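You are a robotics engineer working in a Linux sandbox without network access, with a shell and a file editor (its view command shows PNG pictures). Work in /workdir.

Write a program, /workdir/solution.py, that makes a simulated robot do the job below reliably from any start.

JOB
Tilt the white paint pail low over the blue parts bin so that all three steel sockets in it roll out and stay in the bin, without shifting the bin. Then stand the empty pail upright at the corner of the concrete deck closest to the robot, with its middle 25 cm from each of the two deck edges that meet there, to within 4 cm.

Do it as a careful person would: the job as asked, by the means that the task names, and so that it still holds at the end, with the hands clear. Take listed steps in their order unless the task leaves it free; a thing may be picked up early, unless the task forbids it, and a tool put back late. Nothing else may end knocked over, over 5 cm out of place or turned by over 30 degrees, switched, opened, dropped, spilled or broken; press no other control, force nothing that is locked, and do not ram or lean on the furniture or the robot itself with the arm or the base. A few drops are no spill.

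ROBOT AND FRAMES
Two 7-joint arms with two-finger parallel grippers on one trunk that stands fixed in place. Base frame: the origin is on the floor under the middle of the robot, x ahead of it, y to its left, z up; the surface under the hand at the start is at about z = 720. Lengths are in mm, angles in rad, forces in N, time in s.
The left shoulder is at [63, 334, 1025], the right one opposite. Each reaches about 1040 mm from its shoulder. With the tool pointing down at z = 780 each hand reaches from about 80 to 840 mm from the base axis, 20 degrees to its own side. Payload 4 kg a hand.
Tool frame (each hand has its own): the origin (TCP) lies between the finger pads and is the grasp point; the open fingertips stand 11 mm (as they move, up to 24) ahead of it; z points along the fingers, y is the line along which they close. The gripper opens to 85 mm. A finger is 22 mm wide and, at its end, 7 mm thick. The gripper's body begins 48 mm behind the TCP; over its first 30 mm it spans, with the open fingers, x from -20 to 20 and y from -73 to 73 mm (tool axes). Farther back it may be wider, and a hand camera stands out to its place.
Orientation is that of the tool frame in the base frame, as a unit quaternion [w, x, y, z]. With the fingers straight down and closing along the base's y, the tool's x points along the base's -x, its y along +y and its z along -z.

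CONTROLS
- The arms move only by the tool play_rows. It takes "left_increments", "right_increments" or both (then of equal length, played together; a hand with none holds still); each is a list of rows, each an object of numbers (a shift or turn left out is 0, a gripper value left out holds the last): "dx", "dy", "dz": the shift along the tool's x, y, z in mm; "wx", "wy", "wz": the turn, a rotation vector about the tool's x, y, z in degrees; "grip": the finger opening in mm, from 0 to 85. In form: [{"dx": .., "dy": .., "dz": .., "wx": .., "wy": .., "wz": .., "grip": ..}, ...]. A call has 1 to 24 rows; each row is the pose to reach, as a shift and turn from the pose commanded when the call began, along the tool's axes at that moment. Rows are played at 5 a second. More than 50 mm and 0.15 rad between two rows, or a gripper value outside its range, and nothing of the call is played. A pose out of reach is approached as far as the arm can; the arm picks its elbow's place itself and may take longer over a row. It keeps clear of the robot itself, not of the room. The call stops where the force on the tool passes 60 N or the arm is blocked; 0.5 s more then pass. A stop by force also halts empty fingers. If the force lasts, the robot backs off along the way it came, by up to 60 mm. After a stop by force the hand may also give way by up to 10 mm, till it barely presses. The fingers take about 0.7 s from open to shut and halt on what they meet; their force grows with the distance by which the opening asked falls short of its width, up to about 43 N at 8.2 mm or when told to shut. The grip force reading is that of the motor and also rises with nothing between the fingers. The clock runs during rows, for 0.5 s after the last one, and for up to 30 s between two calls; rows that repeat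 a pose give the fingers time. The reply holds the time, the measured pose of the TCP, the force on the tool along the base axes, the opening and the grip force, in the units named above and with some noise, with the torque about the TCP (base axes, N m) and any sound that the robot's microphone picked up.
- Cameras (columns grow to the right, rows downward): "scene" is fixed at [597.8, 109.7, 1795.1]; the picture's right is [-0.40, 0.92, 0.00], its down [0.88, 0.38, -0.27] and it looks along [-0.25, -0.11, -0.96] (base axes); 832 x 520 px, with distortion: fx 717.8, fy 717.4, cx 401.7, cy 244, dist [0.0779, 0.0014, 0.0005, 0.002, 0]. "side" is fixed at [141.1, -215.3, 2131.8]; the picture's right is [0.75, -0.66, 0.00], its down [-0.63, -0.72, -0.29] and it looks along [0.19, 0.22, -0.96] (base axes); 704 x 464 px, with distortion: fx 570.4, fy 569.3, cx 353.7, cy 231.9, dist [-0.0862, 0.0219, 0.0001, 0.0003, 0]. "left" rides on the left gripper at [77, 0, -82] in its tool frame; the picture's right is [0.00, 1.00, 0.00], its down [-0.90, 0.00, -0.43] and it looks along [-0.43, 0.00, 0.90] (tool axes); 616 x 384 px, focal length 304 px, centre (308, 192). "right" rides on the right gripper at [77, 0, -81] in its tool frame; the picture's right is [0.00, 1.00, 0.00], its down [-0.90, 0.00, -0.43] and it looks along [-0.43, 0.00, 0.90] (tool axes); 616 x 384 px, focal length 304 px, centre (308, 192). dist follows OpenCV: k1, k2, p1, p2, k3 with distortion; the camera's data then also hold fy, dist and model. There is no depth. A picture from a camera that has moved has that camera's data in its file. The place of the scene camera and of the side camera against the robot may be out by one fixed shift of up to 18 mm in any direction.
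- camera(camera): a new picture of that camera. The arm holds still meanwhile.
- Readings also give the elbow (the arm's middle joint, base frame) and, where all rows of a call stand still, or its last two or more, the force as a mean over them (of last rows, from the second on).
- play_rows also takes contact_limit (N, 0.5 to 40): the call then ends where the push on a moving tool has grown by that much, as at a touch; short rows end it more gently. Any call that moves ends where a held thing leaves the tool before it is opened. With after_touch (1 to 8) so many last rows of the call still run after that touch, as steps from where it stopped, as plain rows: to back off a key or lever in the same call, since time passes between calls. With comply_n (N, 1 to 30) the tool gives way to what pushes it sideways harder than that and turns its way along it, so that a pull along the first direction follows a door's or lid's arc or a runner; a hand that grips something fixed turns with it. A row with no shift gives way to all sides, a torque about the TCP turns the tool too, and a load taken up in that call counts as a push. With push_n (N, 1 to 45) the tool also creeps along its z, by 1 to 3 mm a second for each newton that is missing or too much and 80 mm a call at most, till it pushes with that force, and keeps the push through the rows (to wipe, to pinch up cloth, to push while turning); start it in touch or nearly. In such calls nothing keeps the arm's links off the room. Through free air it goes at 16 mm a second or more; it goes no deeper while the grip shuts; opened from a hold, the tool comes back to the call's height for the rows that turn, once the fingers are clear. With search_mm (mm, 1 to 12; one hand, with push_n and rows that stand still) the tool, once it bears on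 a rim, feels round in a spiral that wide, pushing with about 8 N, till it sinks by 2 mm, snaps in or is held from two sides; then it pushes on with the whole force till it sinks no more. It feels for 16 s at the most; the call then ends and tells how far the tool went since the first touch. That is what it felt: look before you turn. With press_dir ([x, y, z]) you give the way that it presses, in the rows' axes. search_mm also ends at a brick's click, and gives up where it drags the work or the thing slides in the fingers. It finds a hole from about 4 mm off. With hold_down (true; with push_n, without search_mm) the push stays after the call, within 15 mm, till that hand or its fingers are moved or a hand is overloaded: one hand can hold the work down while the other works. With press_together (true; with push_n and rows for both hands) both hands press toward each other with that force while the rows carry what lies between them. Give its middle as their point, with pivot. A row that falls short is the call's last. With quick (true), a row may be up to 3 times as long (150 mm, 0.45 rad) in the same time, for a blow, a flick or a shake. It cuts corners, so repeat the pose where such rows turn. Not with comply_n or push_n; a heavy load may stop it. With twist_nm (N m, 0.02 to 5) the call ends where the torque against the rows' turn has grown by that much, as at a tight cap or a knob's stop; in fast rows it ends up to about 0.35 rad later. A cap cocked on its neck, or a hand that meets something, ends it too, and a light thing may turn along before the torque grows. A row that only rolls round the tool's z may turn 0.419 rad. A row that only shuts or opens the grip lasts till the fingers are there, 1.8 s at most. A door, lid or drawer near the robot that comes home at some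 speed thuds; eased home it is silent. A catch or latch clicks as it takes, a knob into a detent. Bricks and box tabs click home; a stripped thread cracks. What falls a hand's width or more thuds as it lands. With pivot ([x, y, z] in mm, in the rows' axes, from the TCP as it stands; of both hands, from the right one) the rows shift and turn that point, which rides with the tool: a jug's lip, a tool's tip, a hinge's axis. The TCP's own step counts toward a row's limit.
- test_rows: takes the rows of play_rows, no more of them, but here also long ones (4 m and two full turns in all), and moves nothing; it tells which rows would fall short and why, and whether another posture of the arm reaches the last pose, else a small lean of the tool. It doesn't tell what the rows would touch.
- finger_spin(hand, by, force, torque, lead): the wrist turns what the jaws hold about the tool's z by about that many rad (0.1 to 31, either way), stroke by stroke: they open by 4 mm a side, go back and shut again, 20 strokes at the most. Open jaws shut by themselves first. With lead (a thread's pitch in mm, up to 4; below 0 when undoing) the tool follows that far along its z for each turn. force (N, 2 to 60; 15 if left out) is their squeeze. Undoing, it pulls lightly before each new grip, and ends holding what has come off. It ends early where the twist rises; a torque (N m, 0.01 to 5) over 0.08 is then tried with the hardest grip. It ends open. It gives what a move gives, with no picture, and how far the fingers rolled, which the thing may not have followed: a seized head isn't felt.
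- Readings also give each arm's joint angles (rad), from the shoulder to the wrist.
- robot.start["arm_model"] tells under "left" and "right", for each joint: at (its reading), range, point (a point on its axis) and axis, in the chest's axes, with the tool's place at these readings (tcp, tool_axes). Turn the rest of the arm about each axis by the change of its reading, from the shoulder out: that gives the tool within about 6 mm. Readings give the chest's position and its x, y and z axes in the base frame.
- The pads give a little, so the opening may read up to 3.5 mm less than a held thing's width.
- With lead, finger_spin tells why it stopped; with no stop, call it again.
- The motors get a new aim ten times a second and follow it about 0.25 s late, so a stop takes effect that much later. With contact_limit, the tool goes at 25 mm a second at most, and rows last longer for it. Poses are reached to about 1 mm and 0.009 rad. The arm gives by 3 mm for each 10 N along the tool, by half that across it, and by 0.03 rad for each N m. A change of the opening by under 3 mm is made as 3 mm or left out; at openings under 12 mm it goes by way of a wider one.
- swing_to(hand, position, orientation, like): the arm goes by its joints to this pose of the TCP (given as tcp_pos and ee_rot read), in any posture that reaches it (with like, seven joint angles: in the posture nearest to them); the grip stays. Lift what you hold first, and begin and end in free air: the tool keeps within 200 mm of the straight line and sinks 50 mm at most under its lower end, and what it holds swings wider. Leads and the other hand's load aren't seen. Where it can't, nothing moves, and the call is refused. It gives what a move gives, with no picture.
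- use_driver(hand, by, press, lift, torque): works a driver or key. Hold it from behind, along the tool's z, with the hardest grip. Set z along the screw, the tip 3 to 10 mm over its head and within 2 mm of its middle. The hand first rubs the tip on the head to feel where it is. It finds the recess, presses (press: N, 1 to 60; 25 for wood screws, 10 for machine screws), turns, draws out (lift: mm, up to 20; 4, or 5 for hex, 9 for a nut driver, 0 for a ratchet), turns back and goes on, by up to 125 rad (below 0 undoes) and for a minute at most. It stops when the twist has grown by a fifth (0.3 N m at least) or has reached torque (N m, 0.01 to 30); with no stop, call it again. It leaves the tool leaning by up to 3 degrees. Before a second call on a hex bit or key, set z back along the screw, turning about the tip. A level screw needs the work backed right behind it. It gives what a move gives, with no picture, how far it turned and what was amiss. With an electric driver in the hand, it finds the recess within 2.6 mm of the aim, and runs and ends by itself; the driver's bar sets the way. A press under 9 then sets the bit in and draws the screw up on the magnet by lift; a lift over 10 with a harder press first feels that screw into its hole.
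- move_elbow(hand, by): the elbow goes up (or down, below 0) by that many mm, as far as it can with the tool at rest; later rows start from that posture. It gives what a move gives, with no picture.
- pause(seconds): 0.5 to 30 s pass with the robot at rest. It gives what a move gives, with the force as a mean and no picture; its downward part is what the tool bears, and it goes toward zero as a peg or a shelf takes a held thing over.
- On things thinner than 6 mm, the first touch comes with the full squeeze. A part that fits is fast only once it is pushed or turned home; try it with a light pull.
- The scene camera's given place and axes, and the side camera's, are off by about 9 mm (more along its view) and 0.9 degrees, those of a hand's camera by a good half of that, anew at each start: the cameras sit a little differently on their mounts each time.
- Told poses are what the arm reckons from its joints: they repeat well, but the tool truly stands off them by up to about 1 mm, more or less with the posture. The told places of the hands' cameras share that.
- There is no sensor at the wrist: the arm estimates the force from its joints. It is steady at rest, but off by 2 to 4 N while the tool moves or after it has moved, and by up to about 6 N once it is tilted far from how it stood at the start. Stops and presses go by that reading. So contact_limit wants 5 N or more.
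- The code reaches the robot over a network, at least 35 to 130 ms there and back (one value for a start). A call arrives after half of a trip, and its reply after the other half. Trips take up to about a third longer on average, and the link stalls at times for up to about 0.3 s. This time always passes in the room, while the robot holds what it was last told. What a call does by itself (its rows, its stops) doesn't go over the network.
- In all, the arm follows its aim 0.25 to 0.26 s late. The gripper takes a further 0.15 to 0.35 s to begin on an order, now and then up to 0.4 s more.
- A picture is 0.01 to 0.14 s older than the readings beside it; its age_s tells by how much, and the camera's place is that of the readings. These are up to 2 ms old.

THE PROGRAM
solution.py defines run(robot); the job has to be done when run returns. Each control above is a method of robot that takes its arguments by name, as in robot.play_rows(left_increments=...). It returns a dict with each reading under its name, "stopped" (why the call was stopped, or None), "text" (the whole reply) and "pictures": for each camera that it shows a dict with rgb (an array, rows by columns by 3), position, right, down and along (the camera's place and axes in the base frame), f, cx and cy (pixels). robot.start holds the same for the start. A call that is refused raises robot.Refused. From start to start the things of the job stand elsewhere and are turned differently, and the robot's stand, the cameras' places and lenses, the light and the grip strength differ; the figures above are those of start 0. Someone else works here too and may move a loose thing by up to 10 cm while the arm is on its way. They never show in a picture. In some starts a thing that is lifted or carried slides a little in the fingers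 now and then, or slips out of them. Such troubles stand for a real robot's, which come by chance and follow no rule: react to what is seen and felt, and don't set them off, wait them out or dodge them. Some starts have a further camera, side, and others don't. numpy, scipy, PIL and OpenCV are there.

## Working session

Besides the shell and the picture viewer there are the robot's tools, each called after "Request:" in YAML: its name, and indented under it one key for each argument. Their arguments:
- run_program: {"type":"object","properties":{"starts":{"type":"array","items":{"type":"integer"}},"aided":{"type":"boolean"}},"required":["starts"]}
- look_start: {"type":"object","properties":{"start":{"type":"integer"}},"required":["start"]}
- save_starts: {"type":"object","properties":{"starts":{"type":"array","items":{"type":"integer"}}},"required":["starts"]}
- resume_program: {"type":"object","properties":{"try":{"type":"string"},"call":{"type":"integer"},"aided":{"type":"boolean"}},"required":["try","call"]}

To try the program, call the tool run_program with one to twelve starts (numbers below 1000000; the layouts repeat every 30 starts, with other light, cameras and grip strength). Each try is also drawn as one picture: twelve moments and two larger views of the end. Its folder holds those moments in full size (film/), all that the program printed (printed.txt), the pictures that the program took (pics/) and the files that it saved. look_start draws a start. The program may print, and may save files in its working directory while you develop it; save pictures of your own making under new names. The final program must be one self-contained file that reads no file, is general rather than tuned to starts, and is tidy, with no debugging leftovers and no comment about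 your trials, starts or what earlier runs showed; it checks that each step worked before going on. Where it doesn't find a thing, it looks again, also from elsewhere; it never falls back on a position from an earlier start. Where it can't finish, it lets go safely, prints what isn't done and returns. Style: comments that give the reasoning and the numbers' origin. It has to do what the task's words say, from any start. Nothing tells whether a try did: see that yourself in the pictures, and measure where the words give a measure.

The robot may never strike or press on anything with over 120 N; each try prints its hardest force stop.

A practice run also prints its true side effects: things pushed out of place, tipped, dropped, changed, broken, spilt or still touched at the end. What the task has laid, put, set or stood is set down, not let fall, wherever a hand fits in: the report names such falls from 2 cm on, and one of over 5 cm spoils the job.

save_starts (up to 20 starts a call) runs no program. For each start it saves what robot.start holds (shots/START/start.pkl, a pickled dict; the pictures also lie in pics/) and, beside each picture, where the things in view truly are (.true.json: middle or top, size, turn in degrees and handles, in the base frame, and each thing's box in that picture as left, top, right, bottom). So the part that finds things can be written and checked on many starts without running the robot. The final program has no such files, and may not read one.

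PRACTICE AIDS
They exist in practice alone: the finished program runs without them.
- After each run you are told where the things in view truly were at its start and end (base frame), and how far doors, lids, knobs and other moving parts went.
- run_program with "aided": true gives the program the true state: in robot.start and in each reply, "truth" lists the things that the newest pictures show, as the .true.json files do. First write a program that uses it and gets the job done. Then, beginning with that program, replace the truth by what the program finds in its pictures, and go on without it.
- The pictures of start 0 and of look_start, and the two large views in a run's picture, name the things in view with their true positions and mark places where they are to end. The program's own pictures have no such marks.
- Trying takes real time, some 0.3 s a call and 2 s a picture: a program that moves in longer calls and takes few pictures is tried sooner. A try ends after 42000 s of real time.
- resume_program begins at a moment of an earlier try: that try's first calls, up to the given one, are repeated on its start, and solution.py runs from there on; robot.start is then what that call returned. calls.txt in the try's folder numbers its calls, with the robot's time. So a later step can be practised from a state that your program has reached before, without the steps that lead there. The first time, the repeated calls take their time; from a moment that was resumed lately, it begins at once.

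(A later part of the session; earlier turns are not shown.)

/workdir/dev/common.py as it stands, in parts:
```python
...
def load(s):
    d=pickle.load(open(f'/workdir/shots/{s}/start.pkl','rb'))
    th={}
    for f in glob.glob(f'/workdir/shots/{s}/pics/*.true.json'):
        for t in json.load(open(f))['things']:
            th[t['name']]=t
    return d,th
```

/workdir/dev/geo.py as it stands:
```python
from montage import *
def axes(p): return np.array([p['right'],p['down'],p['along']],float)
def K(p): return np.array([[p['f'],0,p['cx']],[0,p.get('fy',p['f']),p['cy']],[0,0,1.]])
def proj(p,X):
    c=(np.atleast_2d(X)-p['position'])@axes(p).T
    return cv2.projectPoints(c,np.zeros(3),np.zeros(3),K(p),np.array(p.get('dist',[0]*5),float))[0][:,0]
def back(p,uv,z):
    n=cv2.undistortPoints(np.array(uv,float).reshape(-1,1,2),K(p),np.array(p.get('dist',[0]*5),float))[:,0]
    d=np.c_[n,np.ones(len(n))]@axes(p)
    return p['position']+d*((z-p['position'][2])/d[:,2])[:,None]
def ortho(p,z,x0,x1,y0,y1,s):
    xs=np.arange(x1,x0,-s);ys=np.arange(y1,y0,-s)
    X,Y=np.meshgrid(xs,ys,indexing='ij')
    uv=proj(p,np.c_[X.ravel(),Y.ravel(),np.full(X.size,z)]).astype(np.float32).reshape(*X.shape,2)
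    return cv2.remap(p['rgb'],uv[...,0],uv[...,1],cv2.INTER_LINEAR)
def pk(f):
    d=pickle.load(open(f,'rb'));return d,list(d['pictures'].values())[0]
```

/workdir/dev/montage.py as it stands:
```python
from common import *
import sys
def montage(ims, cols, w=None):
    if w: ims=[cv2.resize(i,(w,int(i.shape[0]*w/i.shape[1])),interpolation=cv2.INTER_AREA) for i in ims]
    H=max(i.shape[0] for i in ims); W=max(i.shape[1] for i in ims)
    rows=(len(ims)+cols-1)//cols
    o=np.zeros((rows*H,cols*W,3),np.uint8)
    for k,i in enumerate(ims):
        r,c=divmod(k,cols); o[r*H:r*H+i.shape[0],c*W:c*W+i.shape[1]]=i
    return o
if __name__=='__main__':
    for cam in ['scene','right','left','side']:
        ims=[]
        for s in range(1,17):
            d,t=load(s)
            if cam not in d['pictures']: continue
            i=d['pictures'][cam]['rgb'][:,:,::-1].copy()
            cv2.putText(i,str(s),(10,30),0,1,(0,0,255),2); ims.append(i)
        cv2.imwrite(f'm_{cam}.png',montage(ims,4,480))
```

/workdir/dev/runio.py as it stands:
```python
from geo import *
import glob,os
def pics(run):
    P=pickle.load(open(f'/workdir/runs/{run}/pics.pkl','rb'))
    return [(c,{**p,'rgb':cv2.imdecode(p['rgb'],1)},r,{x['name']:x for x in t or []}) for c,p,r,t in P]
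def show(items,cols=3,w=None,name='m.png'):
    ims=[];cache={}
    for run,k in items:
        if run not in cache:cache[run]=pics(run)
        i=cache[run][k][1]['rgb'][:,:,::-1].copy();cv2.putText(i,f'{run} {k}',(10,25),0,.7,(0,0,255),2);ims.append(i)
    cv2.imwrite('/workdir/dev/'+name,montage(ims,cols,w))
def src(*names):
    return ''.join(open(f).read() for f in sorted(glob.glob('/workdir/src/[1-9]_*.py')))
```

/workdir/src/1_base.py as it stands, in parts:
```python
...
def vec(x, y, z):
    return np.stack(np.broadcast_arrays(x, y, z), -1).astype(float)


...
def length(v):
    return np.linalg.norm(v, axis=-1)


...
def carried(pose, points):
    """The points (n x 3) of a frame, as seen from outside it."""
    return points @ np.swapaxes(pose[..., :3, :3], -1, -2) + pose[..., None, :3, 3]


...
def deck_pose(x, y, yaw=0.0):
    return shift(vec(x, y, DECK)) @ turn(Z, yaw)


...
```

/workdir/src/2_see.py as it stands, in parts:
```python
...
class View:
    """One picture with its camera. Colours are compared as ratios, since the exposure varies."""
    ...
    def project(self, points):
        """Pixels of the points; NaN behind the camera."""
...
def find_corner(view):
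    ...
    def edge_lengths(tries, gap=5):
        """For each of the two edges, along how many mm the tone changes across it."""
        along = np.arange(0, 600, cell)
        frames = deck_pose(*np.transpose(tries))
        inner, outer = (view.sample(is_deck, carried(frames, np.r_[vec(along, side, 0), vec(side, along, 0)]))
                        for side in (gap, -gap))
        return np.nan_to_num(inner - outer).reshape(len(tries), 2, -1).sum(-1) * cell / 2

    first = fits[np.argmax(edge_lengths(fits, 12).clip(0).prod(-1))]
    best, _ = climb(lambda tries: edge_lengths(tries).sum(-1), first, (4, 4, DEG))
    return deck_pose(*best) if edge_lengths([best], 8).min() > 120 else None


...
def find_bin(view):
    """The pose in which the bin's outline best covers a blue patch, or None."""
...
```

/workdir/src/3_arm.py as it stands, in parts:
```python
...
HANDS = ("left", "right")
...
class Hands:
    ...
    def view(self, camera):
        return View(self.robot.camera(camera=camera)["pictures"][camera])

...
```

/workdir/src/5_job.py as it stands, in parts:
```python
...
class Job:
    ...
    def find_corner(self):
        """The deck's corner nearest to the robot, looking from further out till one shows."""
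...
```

Request:
run_program:
  starts: [48,49,50,51,52,53,54,55,56,57,58,59]

```text
start 48: the program ran to its end; ended at 205 s after 138 calls; force stops 0; side effects: none; picture: runs/013_start48/film.png
truly, at the start (base frame, mm): paint pail middle [480.0, -30.0, 815.0], turned -90.0 degrees; parts bin middle [375.0, 336.0, 782.0], turned 8.0 degrees; 14 mm socket middle [480.0, -60.0, 740.0], turned -90.0 degrees; 17 mm socket middle [455.0, -30.0, 740.0], turned -90.0 degrees; 19 mm socket middle [505.0, -30.0, 740.0], turned -90.0 degrees; deck end top [460.0, -180.0, 720.0], turned -90.0 degrees; pail handle middle [524.0, 20.0, 907.0], turned to -0.0 degrees (shut 0.0, open 160.0)
truly, at the end (base frame, mm): paint pail middle [501.0, -198.0, 815.0], turned -96.0 degrees; parts bin middle [376.0, 336.0, 782.0], turned 8.0 degrees; 14 mm socket middle [421.0, 392.0, 740.0], turned -79.0 degrees; 17 mm socket middle [402.0, 433.0, 736.0], turned 45.0 degrees; 19 mm socket middle [374.0, 417.0, 737.0], turned -31.0 degrees; deck end top [460.0, -180.0, 720.0], turned -90.0 degrees
truly, parts that move: pail handle turns from 0 (shut) to 160 (open) degrees: -0 at the start, -0 to 0.1 on the way, -0 at the end; degreaser bottle trigger turns from 0 (shut) to 20 (open) degrees: -0 at the start, -0 to -0 on the way, -0 at the end
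Done.

start 49: the program ran to its end; ended at 204 s after 127 calls; force stops 0; side effects: none; picture: runs/013_start49/film.png
truly, at the start (base frame, mm): paint pail middle [430.0, -130.0, 815.0], turned -90.0 degrees; parts bin middle [427.0, 91.0, 782.0], turned 92.0 degrees; 14 mm socket middle [430.0, -160.0, 740.0], turned -90.0 degrees; 17 mm socket middle [405.0, -130.0, 740.0], turned -90.0 degrees; 19 mm socket middle [455.0, -130.0, 740.0], turned -90.0 degrees; deck end top [410.0, -280.0, 720.0], turned -90.0 degrees; pail handle middle [474.0, -80.0, 907.0], turned to -0.0 degrees (shut 0.0, open 160.0)
truly, at the end (base frame, mm): paint pail middle [450.0, -303.0, 815.0], turned -10.0 degrees; parts bin middle [427.0, 92.0, 782.0], turned 92.0 degrees; 14 mm socket middle [440.0, 141.0, 735.0], turned -40.0 degrees; 17 mm socket middle [362.0, 110.0, 737.0], turned -121.0 degrees; 19 mm socket middle [333.0, 70.0, 738.0], turned 19.0 degrees; deck end top [410.0, -280.0, 720.0], turned -90.0 degrees
truly, parts that move: pail handle turns from 0 (shut) to 160 (open) degrees: -0 at the start, -0 to -0 on the way, -0 at the end; degreaser bottle trigger turns from 0 (shut) to 20 (open) degrees: -0 at the start, -0 to -0 on the way, -0 at the end
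Done.

start 50: the program ran to its end; ended at 201 s after 135 calls; force stops 0; side effects: none; picture: runs/013_start50/film.png
truly, at the start (base frame, mm): paint pail middle [430.0, -30.0, 815.0], turned -90.0 degrees; parts bin middle [391.0, 311.0, 782.0], turned -86.0 degrees; 14 mm socket middle [430.0, -60.0, 740.0], turned -90.0 degrees; 17 mm socket middle [405.0, -30.0, 740.0], turned -90.0 degrees; 19 mm socket middle [455.0, -30.0, 740.0], turned -90.0 degrees; deck end top [410.0, -180.0, 720.0], turned -90.0 degrees; pail handle middle [474.0, 20.0, 907.0], turned to -0.0 degrees (shut 0.0, open 160.0)
truly, at the end (base frame, mm): paint pail middle [460.0, -198.0, 815.0], turned -90.0 degrees; parts bin middle [391.0, 311.0, 782.0], turned -86.0 degrees; 14 mm socket middle [370.0, 356.0, 735.0], turned 37.0 degrees; 17 mm socket middle [353.0, 325.0, 737.0], turned 40.0 degrees; 19 mm socket middle [411.0, 312.0, 740.0], turned 152.0 degrees; deck end top [410.0, -180.0, 720.0], turned -90.0 degrees
truly, parts that move: pail handle turns from 0 (shut) to 160 (open) degrees: -0 at the start, -0 to -0 on the way, -0 at the end; degreaser bottle trigger turns from 0 (shut) to 20 (open) degrees: -0 at the start, -0 to -0 on the way, -0 at the end
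Done.

start 51: the program ran to its end; ended at 209 s after 137 calls; force stops 0; side effects: none; picture: runs/013_start51/film.png
truly, at the start (base frame, mm): paint pail middle [480.0, -80.0, 815.0], turned -90.0 degrees; parts bin middle [346.0, 229.0, 782.0], turned 16.0 degrees; 14 mm socket middle [480.0, -110.0, 740.0], turned -90.0 degrees; 17 mm socket middle [455.0, -80.0, 740.0], turned -90.0 degrees; 19 mm socket middle [505.0, -80.0, 740.0], turned -90.0 degrees; deck end top [460.0, -230.0, 720.0], turned -90.0 degrees; pail handle middle [524.0, -30.0, 907.0], turned to -0.0 degrees (shut 0.0, open 160.0)
truly, at the end (base frame, mm): paint pail middle [495.0, -255.0, 815.0], turned -106.0 degrees; parts bin middle [346.0, 229.0, 782.0], turned 16.0 degrees; 14 mm socket middle [361.0, 315.0, 735.0], turned 16.0 degrees; 17 mm socket middle [324.0, 325.0, 736.0], turned 107.0 degrees; 19 mm socket middle [323.0, 149.0, 740.0], turned -161.0 degrees; deck end top [460.0, -230.0, 720.0], turned -90.0 degrees
truly, parts that move: pail handle turns from 0 (shut) to 160 (open) degrees: -0 at the start, -0 to -0 on the way, -0 at the end; degreaser bottle trigger turns from 0 (shut) to 20 (open) degrees: -0 at the start, -0 to -0 on the way, -0 at the end
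Done.

start 52: the program ran to its end; ended at 212 s after 151 calls; force stops 0; side effects: none; picture: runs/013_start52/film.png
truly, at the start (base frame, mm): paint pail middle [430.0, -80.0, 815.0], turned -90.0 degrees; parts bin middle [536.0, 437.0, 782.0], turned -87.0 degrees; 14 mm socket middle [430.0, -110.0, 740.0], turned -90.0 degrees; 17 mm socket middle [405.0, -80.0, 740.0], turned -90.0 degrees; 19 mm socket middle [455.0, -80.0, 740.0], turned -90.0 degrees; deck end top [410.0, -230.0, 720.0], turned -90.0 degrees; pail handle middle [474.0, -30.0, 907.0], turned to -0.0 degrees (shut 0.0, open 160.0)
truly, at the end (base frame, mm): paint pail middle [450.0, -245.0, 815.0], turned -110.0 degrees; parts bin middle [535.0, 440.0, 782.0], turned -87.0 degrees; 14 mm socket middle [517.0, 480.0, 735.0], turned 66.0 degrees; 17 mm socket middle [469.0, 476.0, 737.0], turned 120.0 degrees; 19 mm socket middle [561.0, 456.0, 740.0], turned 168.0 degrees; deck end top [410.0, -230.0, 720.0], turned -90.0 degrees
truly, parts that move: pail handle turns from 0 (shut) to 160 (open) degrees: -0 at the start, -0 to -0 on the way, -0 at the end; degreaser bottle trigger turns from 0 (shut) to 20 (open) degrees: -0 at the start, -0 to -0 on the way, -0 at the end
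Done.

start 53: the program ran to its end; ended at 203 s after 138 calls; force stops 0; side effects: none; picture: runs/013_start53/film.png
truly, at the start (base frame, mm): paint pail middle [430.0, -80.0, 815.0], turned -90.0 degrees; parts bin middle [653.0, 152.0, 782.0], turned 67.0 degrees; 14 mm socket middle [430.0, -110.0, 740.0], turned -90.0 degrees; 17 mm socket middle [405.0, -80.0, 740.0], turned -90.0 degrees; 19 mm socket middle [455.0, -80.0, 740.0], turned -90.0 degrees; deck end top [410.0, -230.0, 720.0], turned -90.0 degrees; pail handle middle [474.0, -30.0, 907.0], turned to -0.0 degrees (shut 0.0, open 160.0)
truly, at the end (base frame, mm): paint pail middle [448.0, -258.0, 815.0], turned -97.0 degrees; parts bin middle [653.0, 154.0, 782.0], turned 67.0 degrees; 14 mm socket middle [664.0, 196.0, 735.0], turned -30.0 degrees; 17 mm socket middle [588.0, 233.0, 737.0], turned 48.0 degrees; 19 mm socket middle [618.0, 219.0, 738.0], turned 150.0 degrees; deck end top [410.0, -230.0, 720.0], turned -90.0 degrees
truly, parts that move: pail handle turns from 0 (shut) to 160 (open) degrees: -0 at the start, -0 to 0.3 on the way, 0.3 at the end; degreaser bottle trigger turns from 0 (shut) to 20 (open) degrees: -0 at the start, -0 to -0 on the way, -0 at the end
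Done.

start 54: the program ran to its end; ended at 1432 s after 482 calls; force stops 0; side effects: none; picture: runs/013_start54/film.png
truly, at the start (base frame, mm): paint pail middle [430.0, -80.0, 815.0], turned -90.0 degrees; parts bin middle [520.0, 175.0, 782.0], turned -11.0 degrees; 14 mm socket middle [430.0, -110.0, 740.0], turned -90.0 degrees; 17 mm socket middle [405.0, -80.0, 740.0], turned -90.0 degrees; 19 mm socket middle [455.0, -80.0, 740.0], turned -90.0 degrees; deck end top [410.0, -230.0, 720.0], turned -90.0 degrees; pail handle middle [474.0, -30.0, 907.0], turned to -0.0 degrees (shut 0.0, open 160.0)
truly, at the end (base frame, mm): paint pail middle [430.0, -80.0, 815.0], turned -90.0 degrees; parts bin middle [520.0, 175.0, 782.0], turned -11.0 degrees; 14 mm socket middle [430.0, -110.0, 740.0], turned -90.0 degrees; 17 mm socket middle [405.0, -80.0, 740.0], turned -90.0 degrees; 19 mm socket middle [455.0, -80.0, 740.0], turned -90.0 degrees; deck end top [410.0, -230.0, 720.0], turned -90.0 degrees
truly, parts that move: pail handle turns from 0 (shut) to 160 (open) degrees: -0 at the start, -0 to -0 on the way, -0 at the end
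Looking again: no corner of the deck is in sight
Looking again: no corner of the deck is in sight
Looking again: no corner of the deck is in sight
Looking again: no corner of the deck is in sight
Looking again: no corner of the deck is in sight
Looking again: no corner of the deck is in sight
Looking again: no corner of the deck is in sight
Looking again: no corner of the deck is in sight
Looking again: no corner of the deck is in sight
Looking again: no corner of the deck is in sight
Looking again: no corner of the deck is in sight
Looking again: no corner of the deck is in sight
Looking again: no corner of the deck is in sight
Looking again: no corner of the deck is in sight
Looking again: no corner of the deck is in sight
Looking again: no corner of the deck is in sight
Looking again: no corner of the deck is in sight
Looking again: no corner of the deck is in sight
Looking again: no corner of the deck is in sight
Looking again: no corner of the deck is in sight
Not done: nothing could be begun.

start 55: the program ran to its end; ended at 253 s after 134 calls; force stops 0; side effects: none; picture: runs/013_start55/film.png
truly, at the start (base frame, mm): paint pail middle [430.0, -30.0, 815.0], turned -90.0 degrees; parts bin middle [342.0, 218.0, 782.0], turned -19.0 degrees; 14 mm socket middle [430.0, -60.0, 740.0], turned -90.0 degrees; 17 mm socket middle [405.0, -30.0, 740.0], turned -90.0 degrees; 19 mm socket middle [455.0, -30.0, 740.0], turned -90.0 degrees; deck end top [410.0, -180.0, 720.0], turned -90.0 degrees; pail handle middle [474.0, 20.0, 907.0], turned to -0.0 degrees (shut 0.0, open 160.0)
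truly, at the end (base frame, mm): paint pail middle [448.0, -199.0, 815.0], turned -103.0 degrees; parts bin middle [342.0, 218.0, 782.0], turned -19.0 degrees; 14 mm socket middle [290.0, 248.0, 735.0], turned -15.0 degrees; 17 mm socket middle [346.0, 156.0, 737.0], turned 19.0 degrees; 19 mm socket middle [347.0, 318.0, 738.0], turned 63.0 degrees
truly, parts that move: pail handle turns from 0 (shut) to 160 (open) degrees: -0 at the start, -0 to -0 on the way, -0 at the end; degreaser bottle trigger turns from 0 (shut) to 20 (open) degrees: -0 at the start, -0 to -0 on the way, -0 at the end
Looking again: the fingers met something on their way down
Done.

start 56: the program ran to its end; ended at 217 s after 146 calls; force stops 0; side effects: none; picture: runs/013_start56/film.png
truly, at the start (base frame, mm): paint pail middle [480.0, -30.0, 815.0], turned -90.0 degrees; parts bin middle [560.0, 477.0, 782.0], turned -87.0 degrees; 14 mm socket middle [480.0, -60.0, 740.0], turned -90.0 degrees; 17 mm socket middle [455.0, -30.0, 740.0], turned -90.0 degrees; 19 mm socket middle [505.0, -30.0, 740.0], turned -90.0 degrees; deck end top [460.0, -180.0, 720.0], turned -90.0 degrees; pail handle middle [524.0, 20.0, 907.0], turned to -0.0 degrees (shut 0.0, open 160.0)
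truly, at the end (base frame, mm): paint pail middle [506.0, -199.0, 815.0], turned -62.0 degrees; parts bin middle [560.0, 477.0, 782.0], turned -87.0 degrees; 14 mm socket middle [463.0, 440.0, 735.0], turned 12.0 degrees; 17 mm socket middle [527.0, 465.0, 737.0], turned -25.0 degrees; 19 mm socket middle [570.0, 497.0, 740.0], turned 133.0 degrees; deck end top [460.0, -180.0, 720.0], turned -90.0 degrees
truly, parts that move: pail handle turns from 0 (shut) to 160 (open) degrees: -0 at the start, -0 to -0 on the way, -0 at the end; degreaser bottle trigger turns from 0 (shut) to 20 (open) degrees: -0 at the start, -0 to -0 on the way, -0 at the end
Done.

start 57: the program ran to its end; ended at 407 s after 256 calls; force stops 0; side effects: none; picture: runs/013_start57/film.png
truly, at the start (base frame, mm): paint pail middle [430.0, -80.0, 815.0], turned -90.0 degrees; parts bin middle [517.0, 215.0, 782.0], turned 5.0 degrees; 14 mm socket middle [430.0, -110.0, 740.0], turned -90.0 degrees; 17 mm socket middle [405.0, -80.0, 740.0], turned -90.0 degrees; 19 mm socket middle [455.0, -80.0, 740.0], turned -90.0 degrees; deck end top [410.0, -230.0, 720.0], turned -90.0 degrees; pail handle middle [474.0, -30.0, 907.0], turned to -0.0 degrees (shut 0.0, open 160.0)
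truly, at the end (base frame, mm): paint pail middle [449.0, -257.0, 815.0], turned -10.0 degrees; parts bin middle [517.0, 216.0, 782.0], turned 5.0 degrees; 14 mm socket middle [547.0, 267.0, 735.0], turned 82.0 degrees; 17 mm socket middle [512.0, 314.0, 740.0], turned 14.0 degrees; 19 mm socket middle [499.0, 284.0, 738.0], turned 11.0 degrees; deck end top [410.0, -230.0, 720.0], turned -90.0 degrees
truly, parts that move: pail handle turns from 0 (shut) to 160 (open) degrees: -0 at the start, -0 to 0.2 on the way, -0 at the end; degreaser bottle trigger turns from 0 (shut) to 20 (open) degrees: -0 at the start, -0 to -0 on the way, -0 at the end
Looking again: the pail slid in the fingers
Looking again: the pail is not in the fingers
Done.

start 58: the program ran to its end; ended at 217 s after 148 calls; force stops 0; side effects: none; picture: runs/013_start58/film.png
truly, at the start (base frame, mm): paint pail middle [430.0, -130.0, 815.0], turned -90.0 degrees; parts bin middle [365.0, 385.0, 782.0], turned 137.0 degrees; 14 mm socket middle [430.0, -160.0, 740.0], turned -90.0 degrees; 17 mm socket middle [405.0, -130.0, 740.0], turned -90.0 degrees; 19 mm socket middle [455.0, -130.0, 740.0], turned -90.0 degrees; deck end top [410.0, -280.0, 720.0], turned -90.0 degrees; pail handle middle [474.0, -80.0, 907.0], turned to -0.0 degrees (shut 0.0, open 160.0)
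truly, at the end (base frame, mm): paint pail middle [454.0, -297.0, 815.0], turned -73.0 degrees; parts bin middle [365.0, 385.0, 782.0], turned 137.0 degrees; 14 mm socket middle [350.0, 456.0, 740.0], turned 72.0 degrees; 17 mm socket middle [333.0, 434.0, 740.0], turned -37.0 degrees; 19 mm socket middle [363.0, 426.0, 737.0], turned -123.0 degrees
truly, parts that move: pail handle turns from 0 (shut) to 160 (open) degrees: -0 at the start, -0 to 0.1 on the way, -0 at the end; degreaser bottle trigger turns from 0 (shut) to 20 (open) degrees: -0 at the start, -0 to -0 on the way, -0 at the end
Done.

start 59: the program ran to its end; ended at 366 s after 239 calls; force stops 0; side effects: none; picture: runs/013_start59/film.png
truly, at the start (base frame, mm): paint pail middle [430.0, -130.0, 815.0], turned -90.0 degrees; parts bin middle [705.0, 212.0, 782.0], turned -134.0 degrees; 14 mm socket middle [430.0, -160.0, 740.0], turned -90.0 degrees; 17 mm socket middle [405.0, -130.0, 740.0], turned -90.0 degrees; 19 mm socket middle [455.0, -130.0, 740.0], turned -90.0 degrees; deck end top [410.0, -280.0, 720.0], turned -90.0 degrees; pail handle middle [474.0, -80.0, 907.0], turned to -0.0 degrees (shut 0.0, open 160.0)
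truly, at the end (base frame, mm): paint pail middle [459.0, -303.0, 815.0], turned 102.0 degrees; parts bin middle [703.0, 210.0, 782.0], turned -135.0 degrees; 14 mm socket middle [711.0, 157.0, 735.0], turned -155.0 degrees; 17 mm socket middle [685.0, 150.0, 736.0], turned -141.0 degrees; 19 mm socket middle [789.0, 190.0, 740.0], turned -70.0 degrees; deck end top [410.0, -280.0, 720.0], turned -90.0 degrees; pail handle middle [426.0, -360.0, 907.0], turned to -0.0 degrees (shut 0.0, open 160.0)
truly, parts that move: pail handle turns from 0 (shut) to 160 (open) degrees: -0 at the start, -0 to -0 on the way, -0 at the end; degreaser bottle trigger turns from 0 (shut) to 20 (open) degrees: -0 at the start, -0 to -0 on the way, -0 at the end
Looking again: the pail slid in the fingers
Looking again: the fingers met something on their way down
Looking again: the pail slid in the fingers
Done.
```

```bash
cd /workdir/dev; cat > t_c3.py <<'E'
from runio import *
exec(src().replace("    return deck_pose(*best) if edge_lengths","    print(view.eye.round(),best.round(2),edge_lengths([best],8));find_corner.d=tone;find_corner.e=is_deck;find_corner.b=best\n    return deck_pose(*best) if edge_lengths"))
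ims=[]
P=pics(sys.argv[1])
for k in map(int,sys.argv[2:]):
    v=View(P[k][1]); f=find_corner(v); f=deck_pose(*find_corner.b)
    im=P[k][1]['rgb'][:,:,::-1].copy()
    for q in v.project(carried(f,np.r_[vec(np.arange(0,600,15),0,0),vec(0,np.arange(0,600,15),0)])):
        if np.isfinite(q).all(): cv2.circle(im,tuple(int(x) for x in q),1,(0,0,255),-1)
    ims.append(im)
    t=find_corner.d
    ims.append(cv2.applyColorMap((np.nan_to_num(t-np.nanpercentile(t,75)+.4)/.6*255).clip(0,255).astype(np.uint8),cv2.COLORMAP_JET))
    ims.append(cv2.cvtColor((np.nan_to_num(find_corner.e)*127+128).astype(np.uint8),cv2.COLOR_GRAY2BGR))
cv2.imwrite('m.png',montage(ims,3,480))
E
python3 t_c3.py 013_start54 1 2
```

```text
[ 340. -330. 1290.] [-291.73   26.27    5.15] [[2.3109813 2.1958756]]
[ 419.  250. 1288.] [ -34.95 -104.16    5.8 ] [[ 9.270824 31.483175]]
```

View /workdir/dev/m.png

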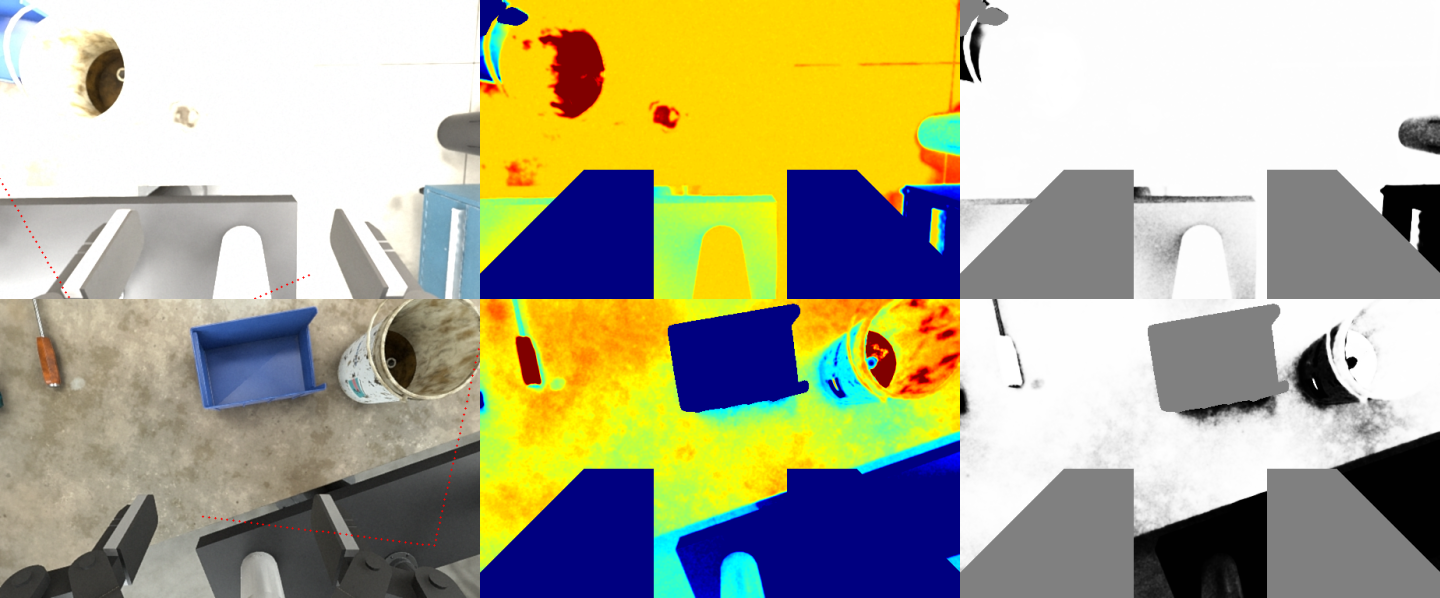

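```bash
cd /workdir/dev; cat > t_ex.py <<'E'
from runio import *
P=pics('013_start54')
print([(c[0],round(float((p['rgb'].min(-1)>245).mean()),2)) for c,p,r,t in P[:16]+P[-8:]])
for d in sorted(glob.glob('../runs/01[123]_*/pics.pkl')):
    run=d.split('/')[-2]
    if 'start54' in run: continue
    R=pickle.load(open(d,'rb'))[:60];o={}
    for c,p,r,t in R[:12]:
        im=cv2.imdecode(p['rgb'],1);o.setdefault(c,[]).append(((im.max(-1)>250).mean(),np.median(im)))
    print(run[9:],*[f"{c[:2]} {np.max(v,0)[0]:.2f}/{np.median(v,0)[1]:.0f}" for c,v in sorted(o.items())],end=' | ')
E
python3 t_ex.py; ls ../runs/013_start54/pics | head -5; cat common.py
```

```text
[('l', 0.0), ('r', 0.66), ('l', 0.0), ('r', 0.72), ('l', 0.0), ('r', 0.77), ('l', 0.0), ('r', 0.81), ('l', 0.0), ('r', 0.66), ('l', 0.0), ('r', 0.71), ('l', 0.0), ('r', 0.75), ('l', 0.0), ('r', 0.83), ('l', 0.0), ('r', 0.68), ('l', 0.0), ('r', 0.71), ('l', 0.0), ('r', 0.74), ('l', 0.0), ('r', 0.8)]
0 le 0.07/166 ri 0.03/149 sc 0.02/156 si 0.00/154 | 1 le 0.00/154 ri 0.05/146 sc 0.07/184 | 29 le 0.00/125 ri 0.04/153 sc 0.02/168 si 0.01/160 | 3 le 0.09/142 ri 0.08/132 sc 0.08/174 si 0.00/147 | 4 le 0.00/136 ri 0.01/134 sc 0.03/162 si 0.00/151 | 6 le 0.24/190 ri 0.07/157 sc 0.03/164 si 0.08/175 | 24 le 0.05/150 ri 0.00/131 sc 0.00/156 si 0.05/178 | 3 le 0.09/146 ri 0.08/143 sc 0.03/171 si 0.00/147 | 4 le 0.00/117 ri 0.02/136 sc 0.00/160 si 0.00/151 | 40 le 0.05/164 ri 0.01/143 sc 0.00/156 si 0.11/179 | 41 le 0.04/162 ri 0.04/133 sc 0.00/149 si 0.00/159 | 42 le 0.07/152 ri 0.09/144 sc 0.01/164 si 0.01/159 | 43 le 0.04/136 ri 0.02/141 sc 0.00/138 | 44 le 0.05/147 ri 0.05/154 sc 0.00/141 si 0.01/156 | 45 le 0.00/122 ri 0.03/136 sc 0.00/164 si 0.00/146 | 46 le 0.00/141 ri 0.00/139 sc 0.49/233 si 0.00/162 | 47 le 0.04/142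 ri 0.01/126 sc 0.00/147 | 6 le 0.30/181 ri 0.09/148 sc 0.00/162 si 0.08/175 | 48 le 0.05/159 ri 0.08/153 sc 0.02/170 si 0.01/168 | 49 le 0.01/132 ri 0.14/165 sc 0.00/138 si 0.00/144 | 50 le 0.02/133 ri 0.02/133 sc 0.00/149 si 0.00/130 | 51 le 0.03/154 ri 0.02/146 sc 0.00/151 si 0.00/154 | 52 le 0.05/147 ri 0.02/140 sc 0.14/183 si 0.00/156 | 53 le 0.21/176 ri 0.08/160 sc 0.01/168 si 0.01/171 | 55 le 0.13/159 ri 0.07/146 sc 0.00/144 | 56 le 0.07/142 ri 0.02/138 sc 0.01/167 si 0.00/142 | 57 le 0.05/164 ri 0.00/140 sc 0.00/159 si 0.00/152 | 58 le 0.02/149 ri 0.01/150 sc 0.01/152 si 0.05/165 | 59 le 0.01/145 ri 0.03/144 sc 0.00/150 si 0.00/145 | 000_left.json
000_left.png
000_right.json
000_right.png
000_scene.json
import pickle, json, glob, numpy as np, cv2
def load(s):
    d=pickle.load(open(f'/workdir/shots/{s}/start.pkl','rb'))
    th={}
    for f in glob.glob(f'/workdir/shots/{s}/pics/*.true.json'):
        for t in json.load(open(f))['things']:
            th[t['name']]=t
    return d,th
```

Request:
save_starts:
  starts: [54]

```text
shots/54: start.pkl, pics/000_scene.true.json, pics/000_right.true.json, pics/000_left.true.json, pics/000_side.true.json
```

```bash
cd /workdir/dev; python3 - <<'E'
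from common import *
from montage import *
import os
rows=[]
for s in sorted(int(x) for x in os.listdir('../shots')):
    d,t=load(s)
    o={c:(round(float((p['rgb'].max(-1)>250).mean()),2),int(np.median(p['rgb']))) for c,p in d['pictures'].items()}
    if s==54 or any(v[0]>.25 or v[1]<100 for v in o.values()):print(s,o)
d,t=load(54)
ims=[d['pictures'][c]['rgb'][:,:,::-1].copy() for c in d['pictures']]
for s in (24,):
    d,t=load(s);ims+=[d['pictures'][c]['rgb'][:,:,::-1].copy() for c in d['pictures']]
cv2.imwrite('m.png',montage(ims,4,400))
E
```

```text
7 {'scene': (0.28, 199), 'right': (0.23, 189), 'left': (0.06, 173), 'side': (0.08, 177)}
8 {'scene': (0.27, 198), 'right': (0.03, 157), 'left': (0.0, 149), 'side': (0.01, 134)}
15 {'scene': (0.04, 176), 'right': (0.0, 150), 'left': (0.04, 167), 'side': (0.43, 228)}
37 {'scene': (0.15, 184), 'right': (0.26, 190), 'left': (0.06, 164), 'side': (0.0, 148)}
54 {'scene': (0.0, 146), 'right': (0.88, 255), 'left': (0.0, 163), 'side': (0.03, 165)}
```

View /workdir/dev/m.png

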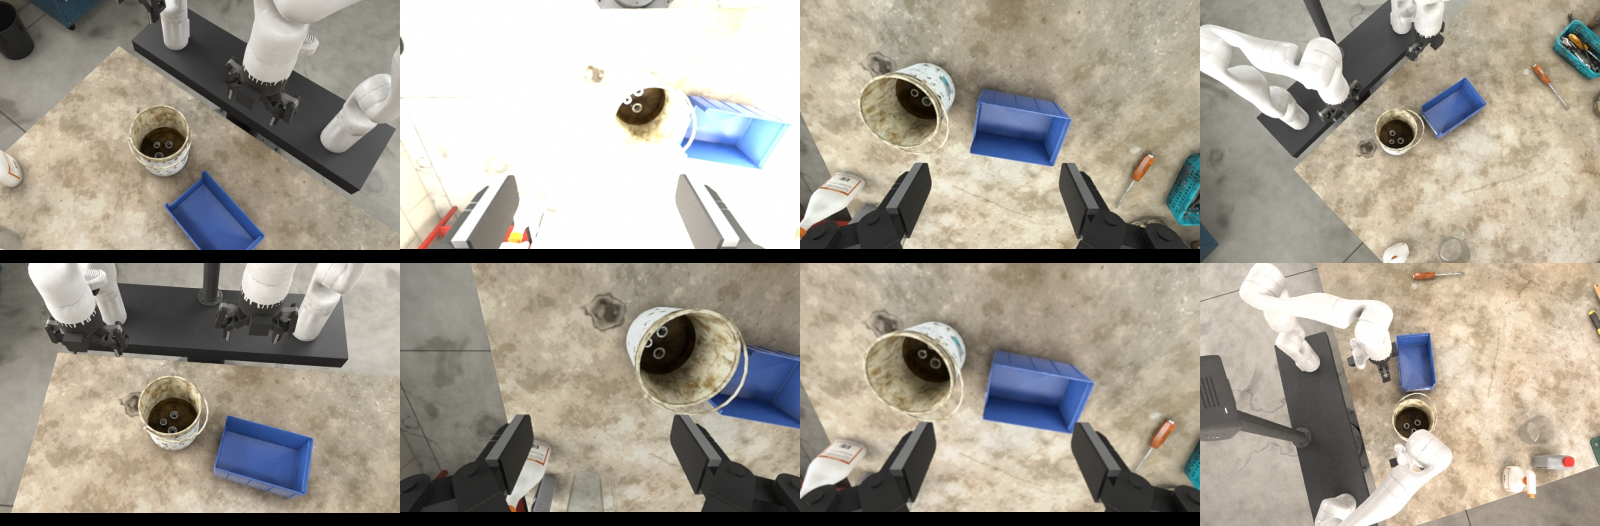

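Request:
save_starts:
  starts: [100,101,102,103,104,105,106,107,108,109,110,111,112,113,114,115,116,117,118,119]

```text
shots/100: start.pkl, pics/000_scene.true.json, pics/000_right.true.json, pics/000_left.true.json, pics/000_side.true.json
shots/101: start.pkl, pics/000_scene.true.json, pics/000_right.true.json, pics/000_left.true.json, pics/000_side.true.json
shots/102: start.pkl, pics/000_scene.true.json, pics/000_right.true.json, pics/000_left.true.json, pics/000_side.true.json
shots/103: start.pkl, pics/000_scene.true.json, pics/000_right.true.json, pics/000_left.true.json, pics/000_side.true.json
shots/104: start.pkl, pics/000_scene.true.json, pics/000_right.true.json, pics/000_left.true.json, pics/000_side.true.json
shots/105: start.pkl, pics/000_scene.true.json, pics/000_right.true.json, pics/000_left.true.json, pics/000_side.true.json
shots/106: start.pkl, pics/000_scene.true.json, pics/000_right.true.json, pics/000_left.true.json, pics/000_side.true.json
shots/107: start.pkl, pics/000_scene.true.json, pics/000_right.true.json, pics/000_left.true.json, pics/000_side.true.json
shots/108: start.pkl, pics/000_scene.true.json, pics/000_right.true.json, pics/000_left.true.json, pics/000_side.true.json
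shots/109: start.pkl, pics/000_scene.true.json, pics/000_right.true.json, pics/000_left.true.json, pics/000_side.true.json
shots/110: start.pkl, pics/000_scene.true.json, pics/000_right.true.json, pics/000_left.true.json, pics/000_side.true.json
shots/111: start.pkl, pics/000_scene.true.json, pics/000_right.true.json, pics/000_left.true.json, pics/000_side.true.json
shots/112: start.pkl, pics/000_scene.true.json, pics/000_right.true.json, pics/000_left.true.json, pics/000_side.true.json
shots/113: start.pkl, pics/000_scene.true.json, pics/000_right.true.json, pics/000_left.true.json, pics/000_side.true.json
shots/114: start.pkl, pics/000_scene.true.json, pics/000_right.true.json, pics/000_left.true.json, pics/000_side.true.json
shots/115: start.pkl, pics/000_scene.true.json, pics/000_right.true.json, pics/000_left.true.json
shots/116: start.pkl, pics/000_scene.true.json, pics/000_right.true.json, pics/000_left.true.json, pics/000_side.true.json
shots/117: start.pkl, pics/000_scene.true.json, pics/000_right.true.json, pics/000_left.true.json, pics/000_side.true.json
shots/118: start.pkl, pics/000_scene.true.json, pics/000_right.true.json, pics/000_left.true.json, pics/000_side.true.json
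shots/119: start.pkl, pics/000_scene.true.json, pics/000_right.true.json, pics/000_left.true.json
```

Request:
save_starts:
  starts: [120,121,122,123,124,125,126,127,128,129,130,131,132,133,134,135,136,137,138,139]

```text
shots/120: start.pkl, pics/000_scene.true.json, pics/000_right.true.json, pics/000_left.true.json, pics/000_side.true.json
shots/121: start.pkl, pics/000_scene.true.json, pics/000_right.true.json, pics/000_left.true.json, pics/000_side.true.json
shots/122: start.pkl, pics/000_scene.true.json, pics/000_right.true.json, pics/000_left.true.json, pics/000_side.true.json
shots/123: start.pkl, pics/000_scene.true.json, pics/000_right.true.json, pics/000_left.true.json, pics/000_side.true.json
shots/124: start.pkl, pics/000_scene.true.json, pics/000_right.true.json, pics/000_left.true.json
shots/125: start.pkl, pics/000_scene.true.json, pics/000_right.true.json, pics/000_left.true.json
shots/126: start.pkl, pics/000_scene.true.json, pics/000_right.true.json, pics/000_left.true.json, pics/000_side.true.json
shots/127: start.pkl, pics/000_scene.true.json, pics/000_right.true.json, pics/000_left.true.json, pics/000_side.true.json
shots/128: start.pkl, pics/000_scene.true.json, pics/000_right.true.json, pics/000_left.true.json, pics/000_side.true.json
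shots/129: start.pkl, pics/000_scene.true.json, pics/000_right.true.json, pics/000_left.true.json, pics/000_side.true.json
shots/130: start.pkl, pics/000_scene.true.json, pics/000_right.true.json, pics/000_left.true.json, pics/000_side.true.json
shots/131: start.pkl, pics/000_scene.true.json, pics/000_right.true.json, pics/000_left.true.json, pics/000_side.true.json
shots/132: start.pkl, pics/000_scene.true.json, pics/000_right.true.json, pics/000_left.true.json, pics/000_side.true.json
shots/133: start.pkl, pics/000_scene.true.json, pics/000_right.true.json, pics/000_left.true.json, pics/000_side.true.json
shots/134: start.pkl, pics/000_scene.true.json, pics/000_right.true.json, pics/000_left.true.json, pics/000_side.true.json
shots/135: start.pkl, pics/000_scene.true.json, pics/000_right.true.json, pics/000_left.true.json, pics/000_side.true.json
shots/136: start.pkl, pics/000_scene.true.json, pics/000_right.true.json, pics/000_left.true.json, pics/000_side.true.json
shots/137: start.pkl, pics/000_scene.true.json, pics/000_right.true.json, pics/000_left.true.json, pics/000_side.true.json
shots/138: start.pkl, pics/000_scene.true.json, pics/000_right.true.json, pics/000_left.true.json, pics/000_side.true.json
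shots/139: start.pkl, pics/000_scene.true.json, pics/000_right.true.json, pics/000_left.true.json, pics/000_side.true.json
```

Request:
save_starts:
  starts: [140,141,142,143,144,145,146,147,148,149,150,151,152,153,154,155,156,157,158,159]

```text
shots/140: start.pkl, pics/000_scene.true.json, pics/000_right.true.json, pics/000_left.true.json
shots/141: start.pkl, pics/000_scene.true.json, pics/000_right.true.json, pics/000_left.true.json, pics/000_side.true.json
shots/142: start.pkl, pics/000_scene.true.json, pics/000_right.true.json, pics/000_left.true.json, pics/000_side.true.json
shots/143: start.pkl, pics/000_scene.true.json, pics/000_right.true.json, pics/000_left.true.json, pics/000_side.true.json
shots/144: start.pkl, pics/000_scene.true.json, pics/000_right.true.json, pics/000_left.true.json, pics/000_side.true.json
shots/145: start.pkl, pics/000_scene.true.json, pics/000_right.true.json, pics/000_left.true.json, pics/000_side.true.json
shots/146: start.pkl, pics/000_scene.true.json, pics/000_right.true.json, pics/000_left.true.json, pics/000_side.true.json
shots/147: start.pkl, pics/000_scene.true.json, pics/000_right.true.json, pics/000_left.true.json, pics/000_side.true.json
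shots/148: start.pkl, pics/000_scene.true.json, pics/000_right.true.json, pics/000_left.true.json, pics/000_side.true.json
shots/149: start.pkl, pics/000_scene.true.json, pics/000_right.true.json, pics/000_left.true.json, pics/000_side.true.json
shots/150: start.pkl, pics/000_scene.true.json, pics/000_right.true.json, pics/000_left.true.json, pics/000_side.true.json
shots/151: start.pkl, pics/000_scene.true.json, pics/000_right.true.json, pics/000_left.true.json, pics/000_side.true.json
shots/152: start.pkl, pics/000_scene.true.json, pics/000_right.true.json, pics/000_left.true.json, pics/000_side.true.json
shots/153: start.pkl, pics/000_scene.true.json, pics/000_right.true.json, pics/000_left.true.json, pics/000_side.true.json
shots/154: start.pkl, pics/000_scene.true.json, pics/000_right.true.json, pics/000_left.true.json
shots/155: start.pkl, pics/000_scene.true.json, pics/000_right.true.json, pics/000_left.true.json, pics/000_side.true.json
shots/156: start.pkl, pics/000_scene.true.json, pics/000_right.true.json, pics/000_left.true.json, pics/000_side.true.json
shots/157: start.pkl, pics/000_scene.true.json, pics/000_right.true.json, pics/000_left.true.json, pics/000_side.true.json
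shots/158: start.pkl, pics/000_scene.true.json, pics/000_right.true.json, pics/000_left.true.json, pics/000_side.true.json
shots/159: start.pkl, pics/000_scene.true.json, pics/000_right.true.json, pics/000_left.true.json, pics/000_side.true.json
```

```bash
cd /workdir/dev; cat > t_st.py <<'E'
from common import *
from runio import src
import os,sys
exec(src())
bad=[];e=[]
for s in sorted(int(x) for x in os.listdir('../shots'))[int(sys.argv[1])::2]:
    if s<40: continue
    d,t=load(s)
    o={c[:2]:(round(float((p['rgb'].max(-1)>250).mean()),2),int(np.median(p['rgb']))) for c,p in d['pictures'].items()}
    o={c:v for c,v in o.items() if v[0]>.25 or v[1]<110}
    if o:print(s,o)
    for c,p in d['pictures'].items():
        v=View(p);B=np.array(t['parts bin']['centre'],float);Q=np.array(t['paint pail']['centre'],float)
        inside=lambda q:(np.abs(v.project(q[None])[0]-v.centre)<v.centre-40).all()
        if c in HANDS and inside(B):
            f=find_bin(v);err=999 if f is None else length(f[:2,3]-B[:2])
            if err>25:bad.append((s,c,'bin',round(err)))
            e.append(err)
print(bad,len(e),np.median(e))
E
python3 t_st.py 0 > a.txt & python3 t_st.py 1 > b.txt; wait; cat a.txt b.txt
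```

```text
54 {'ri': (0.88, 255)}
[(54, 'right', 'bin', 999), (113, 'right', 'bin', 53), (141, 'right', 'bin', 34)] 38 7.585628109672173
156 {'le': (0.3, 206)}
[(114, 'right', 'bin', 138), (122, 'right', 'bin', 999), (144, 'right', 'bin', 50)] 40 8.836855463769911
```

```bash
cd /workdir/dev; python3 - <<'E'
from common import *
from montage import *
from runio import src
exec(src())
ims=[]
for s in (122,114,144,54):
    d,t=load(s);p=d['pictures']['right'];ims.append(p['rgb'][:,:,::-1].copy())
for s in (122,114,144,54):
    d,t=load(s);p=d['pictures']['right'];v=View(p)
    m=v.blue|((v.rgb[...,2]>248)&(v.rgb[...,0]<225))
    ims.append(np.dstack([v.blue,m,m]).astype(np.uint8)*255)
cv2.imwrite('m.png',montage(ims,4,380))
E
```

```text
(no output)
```

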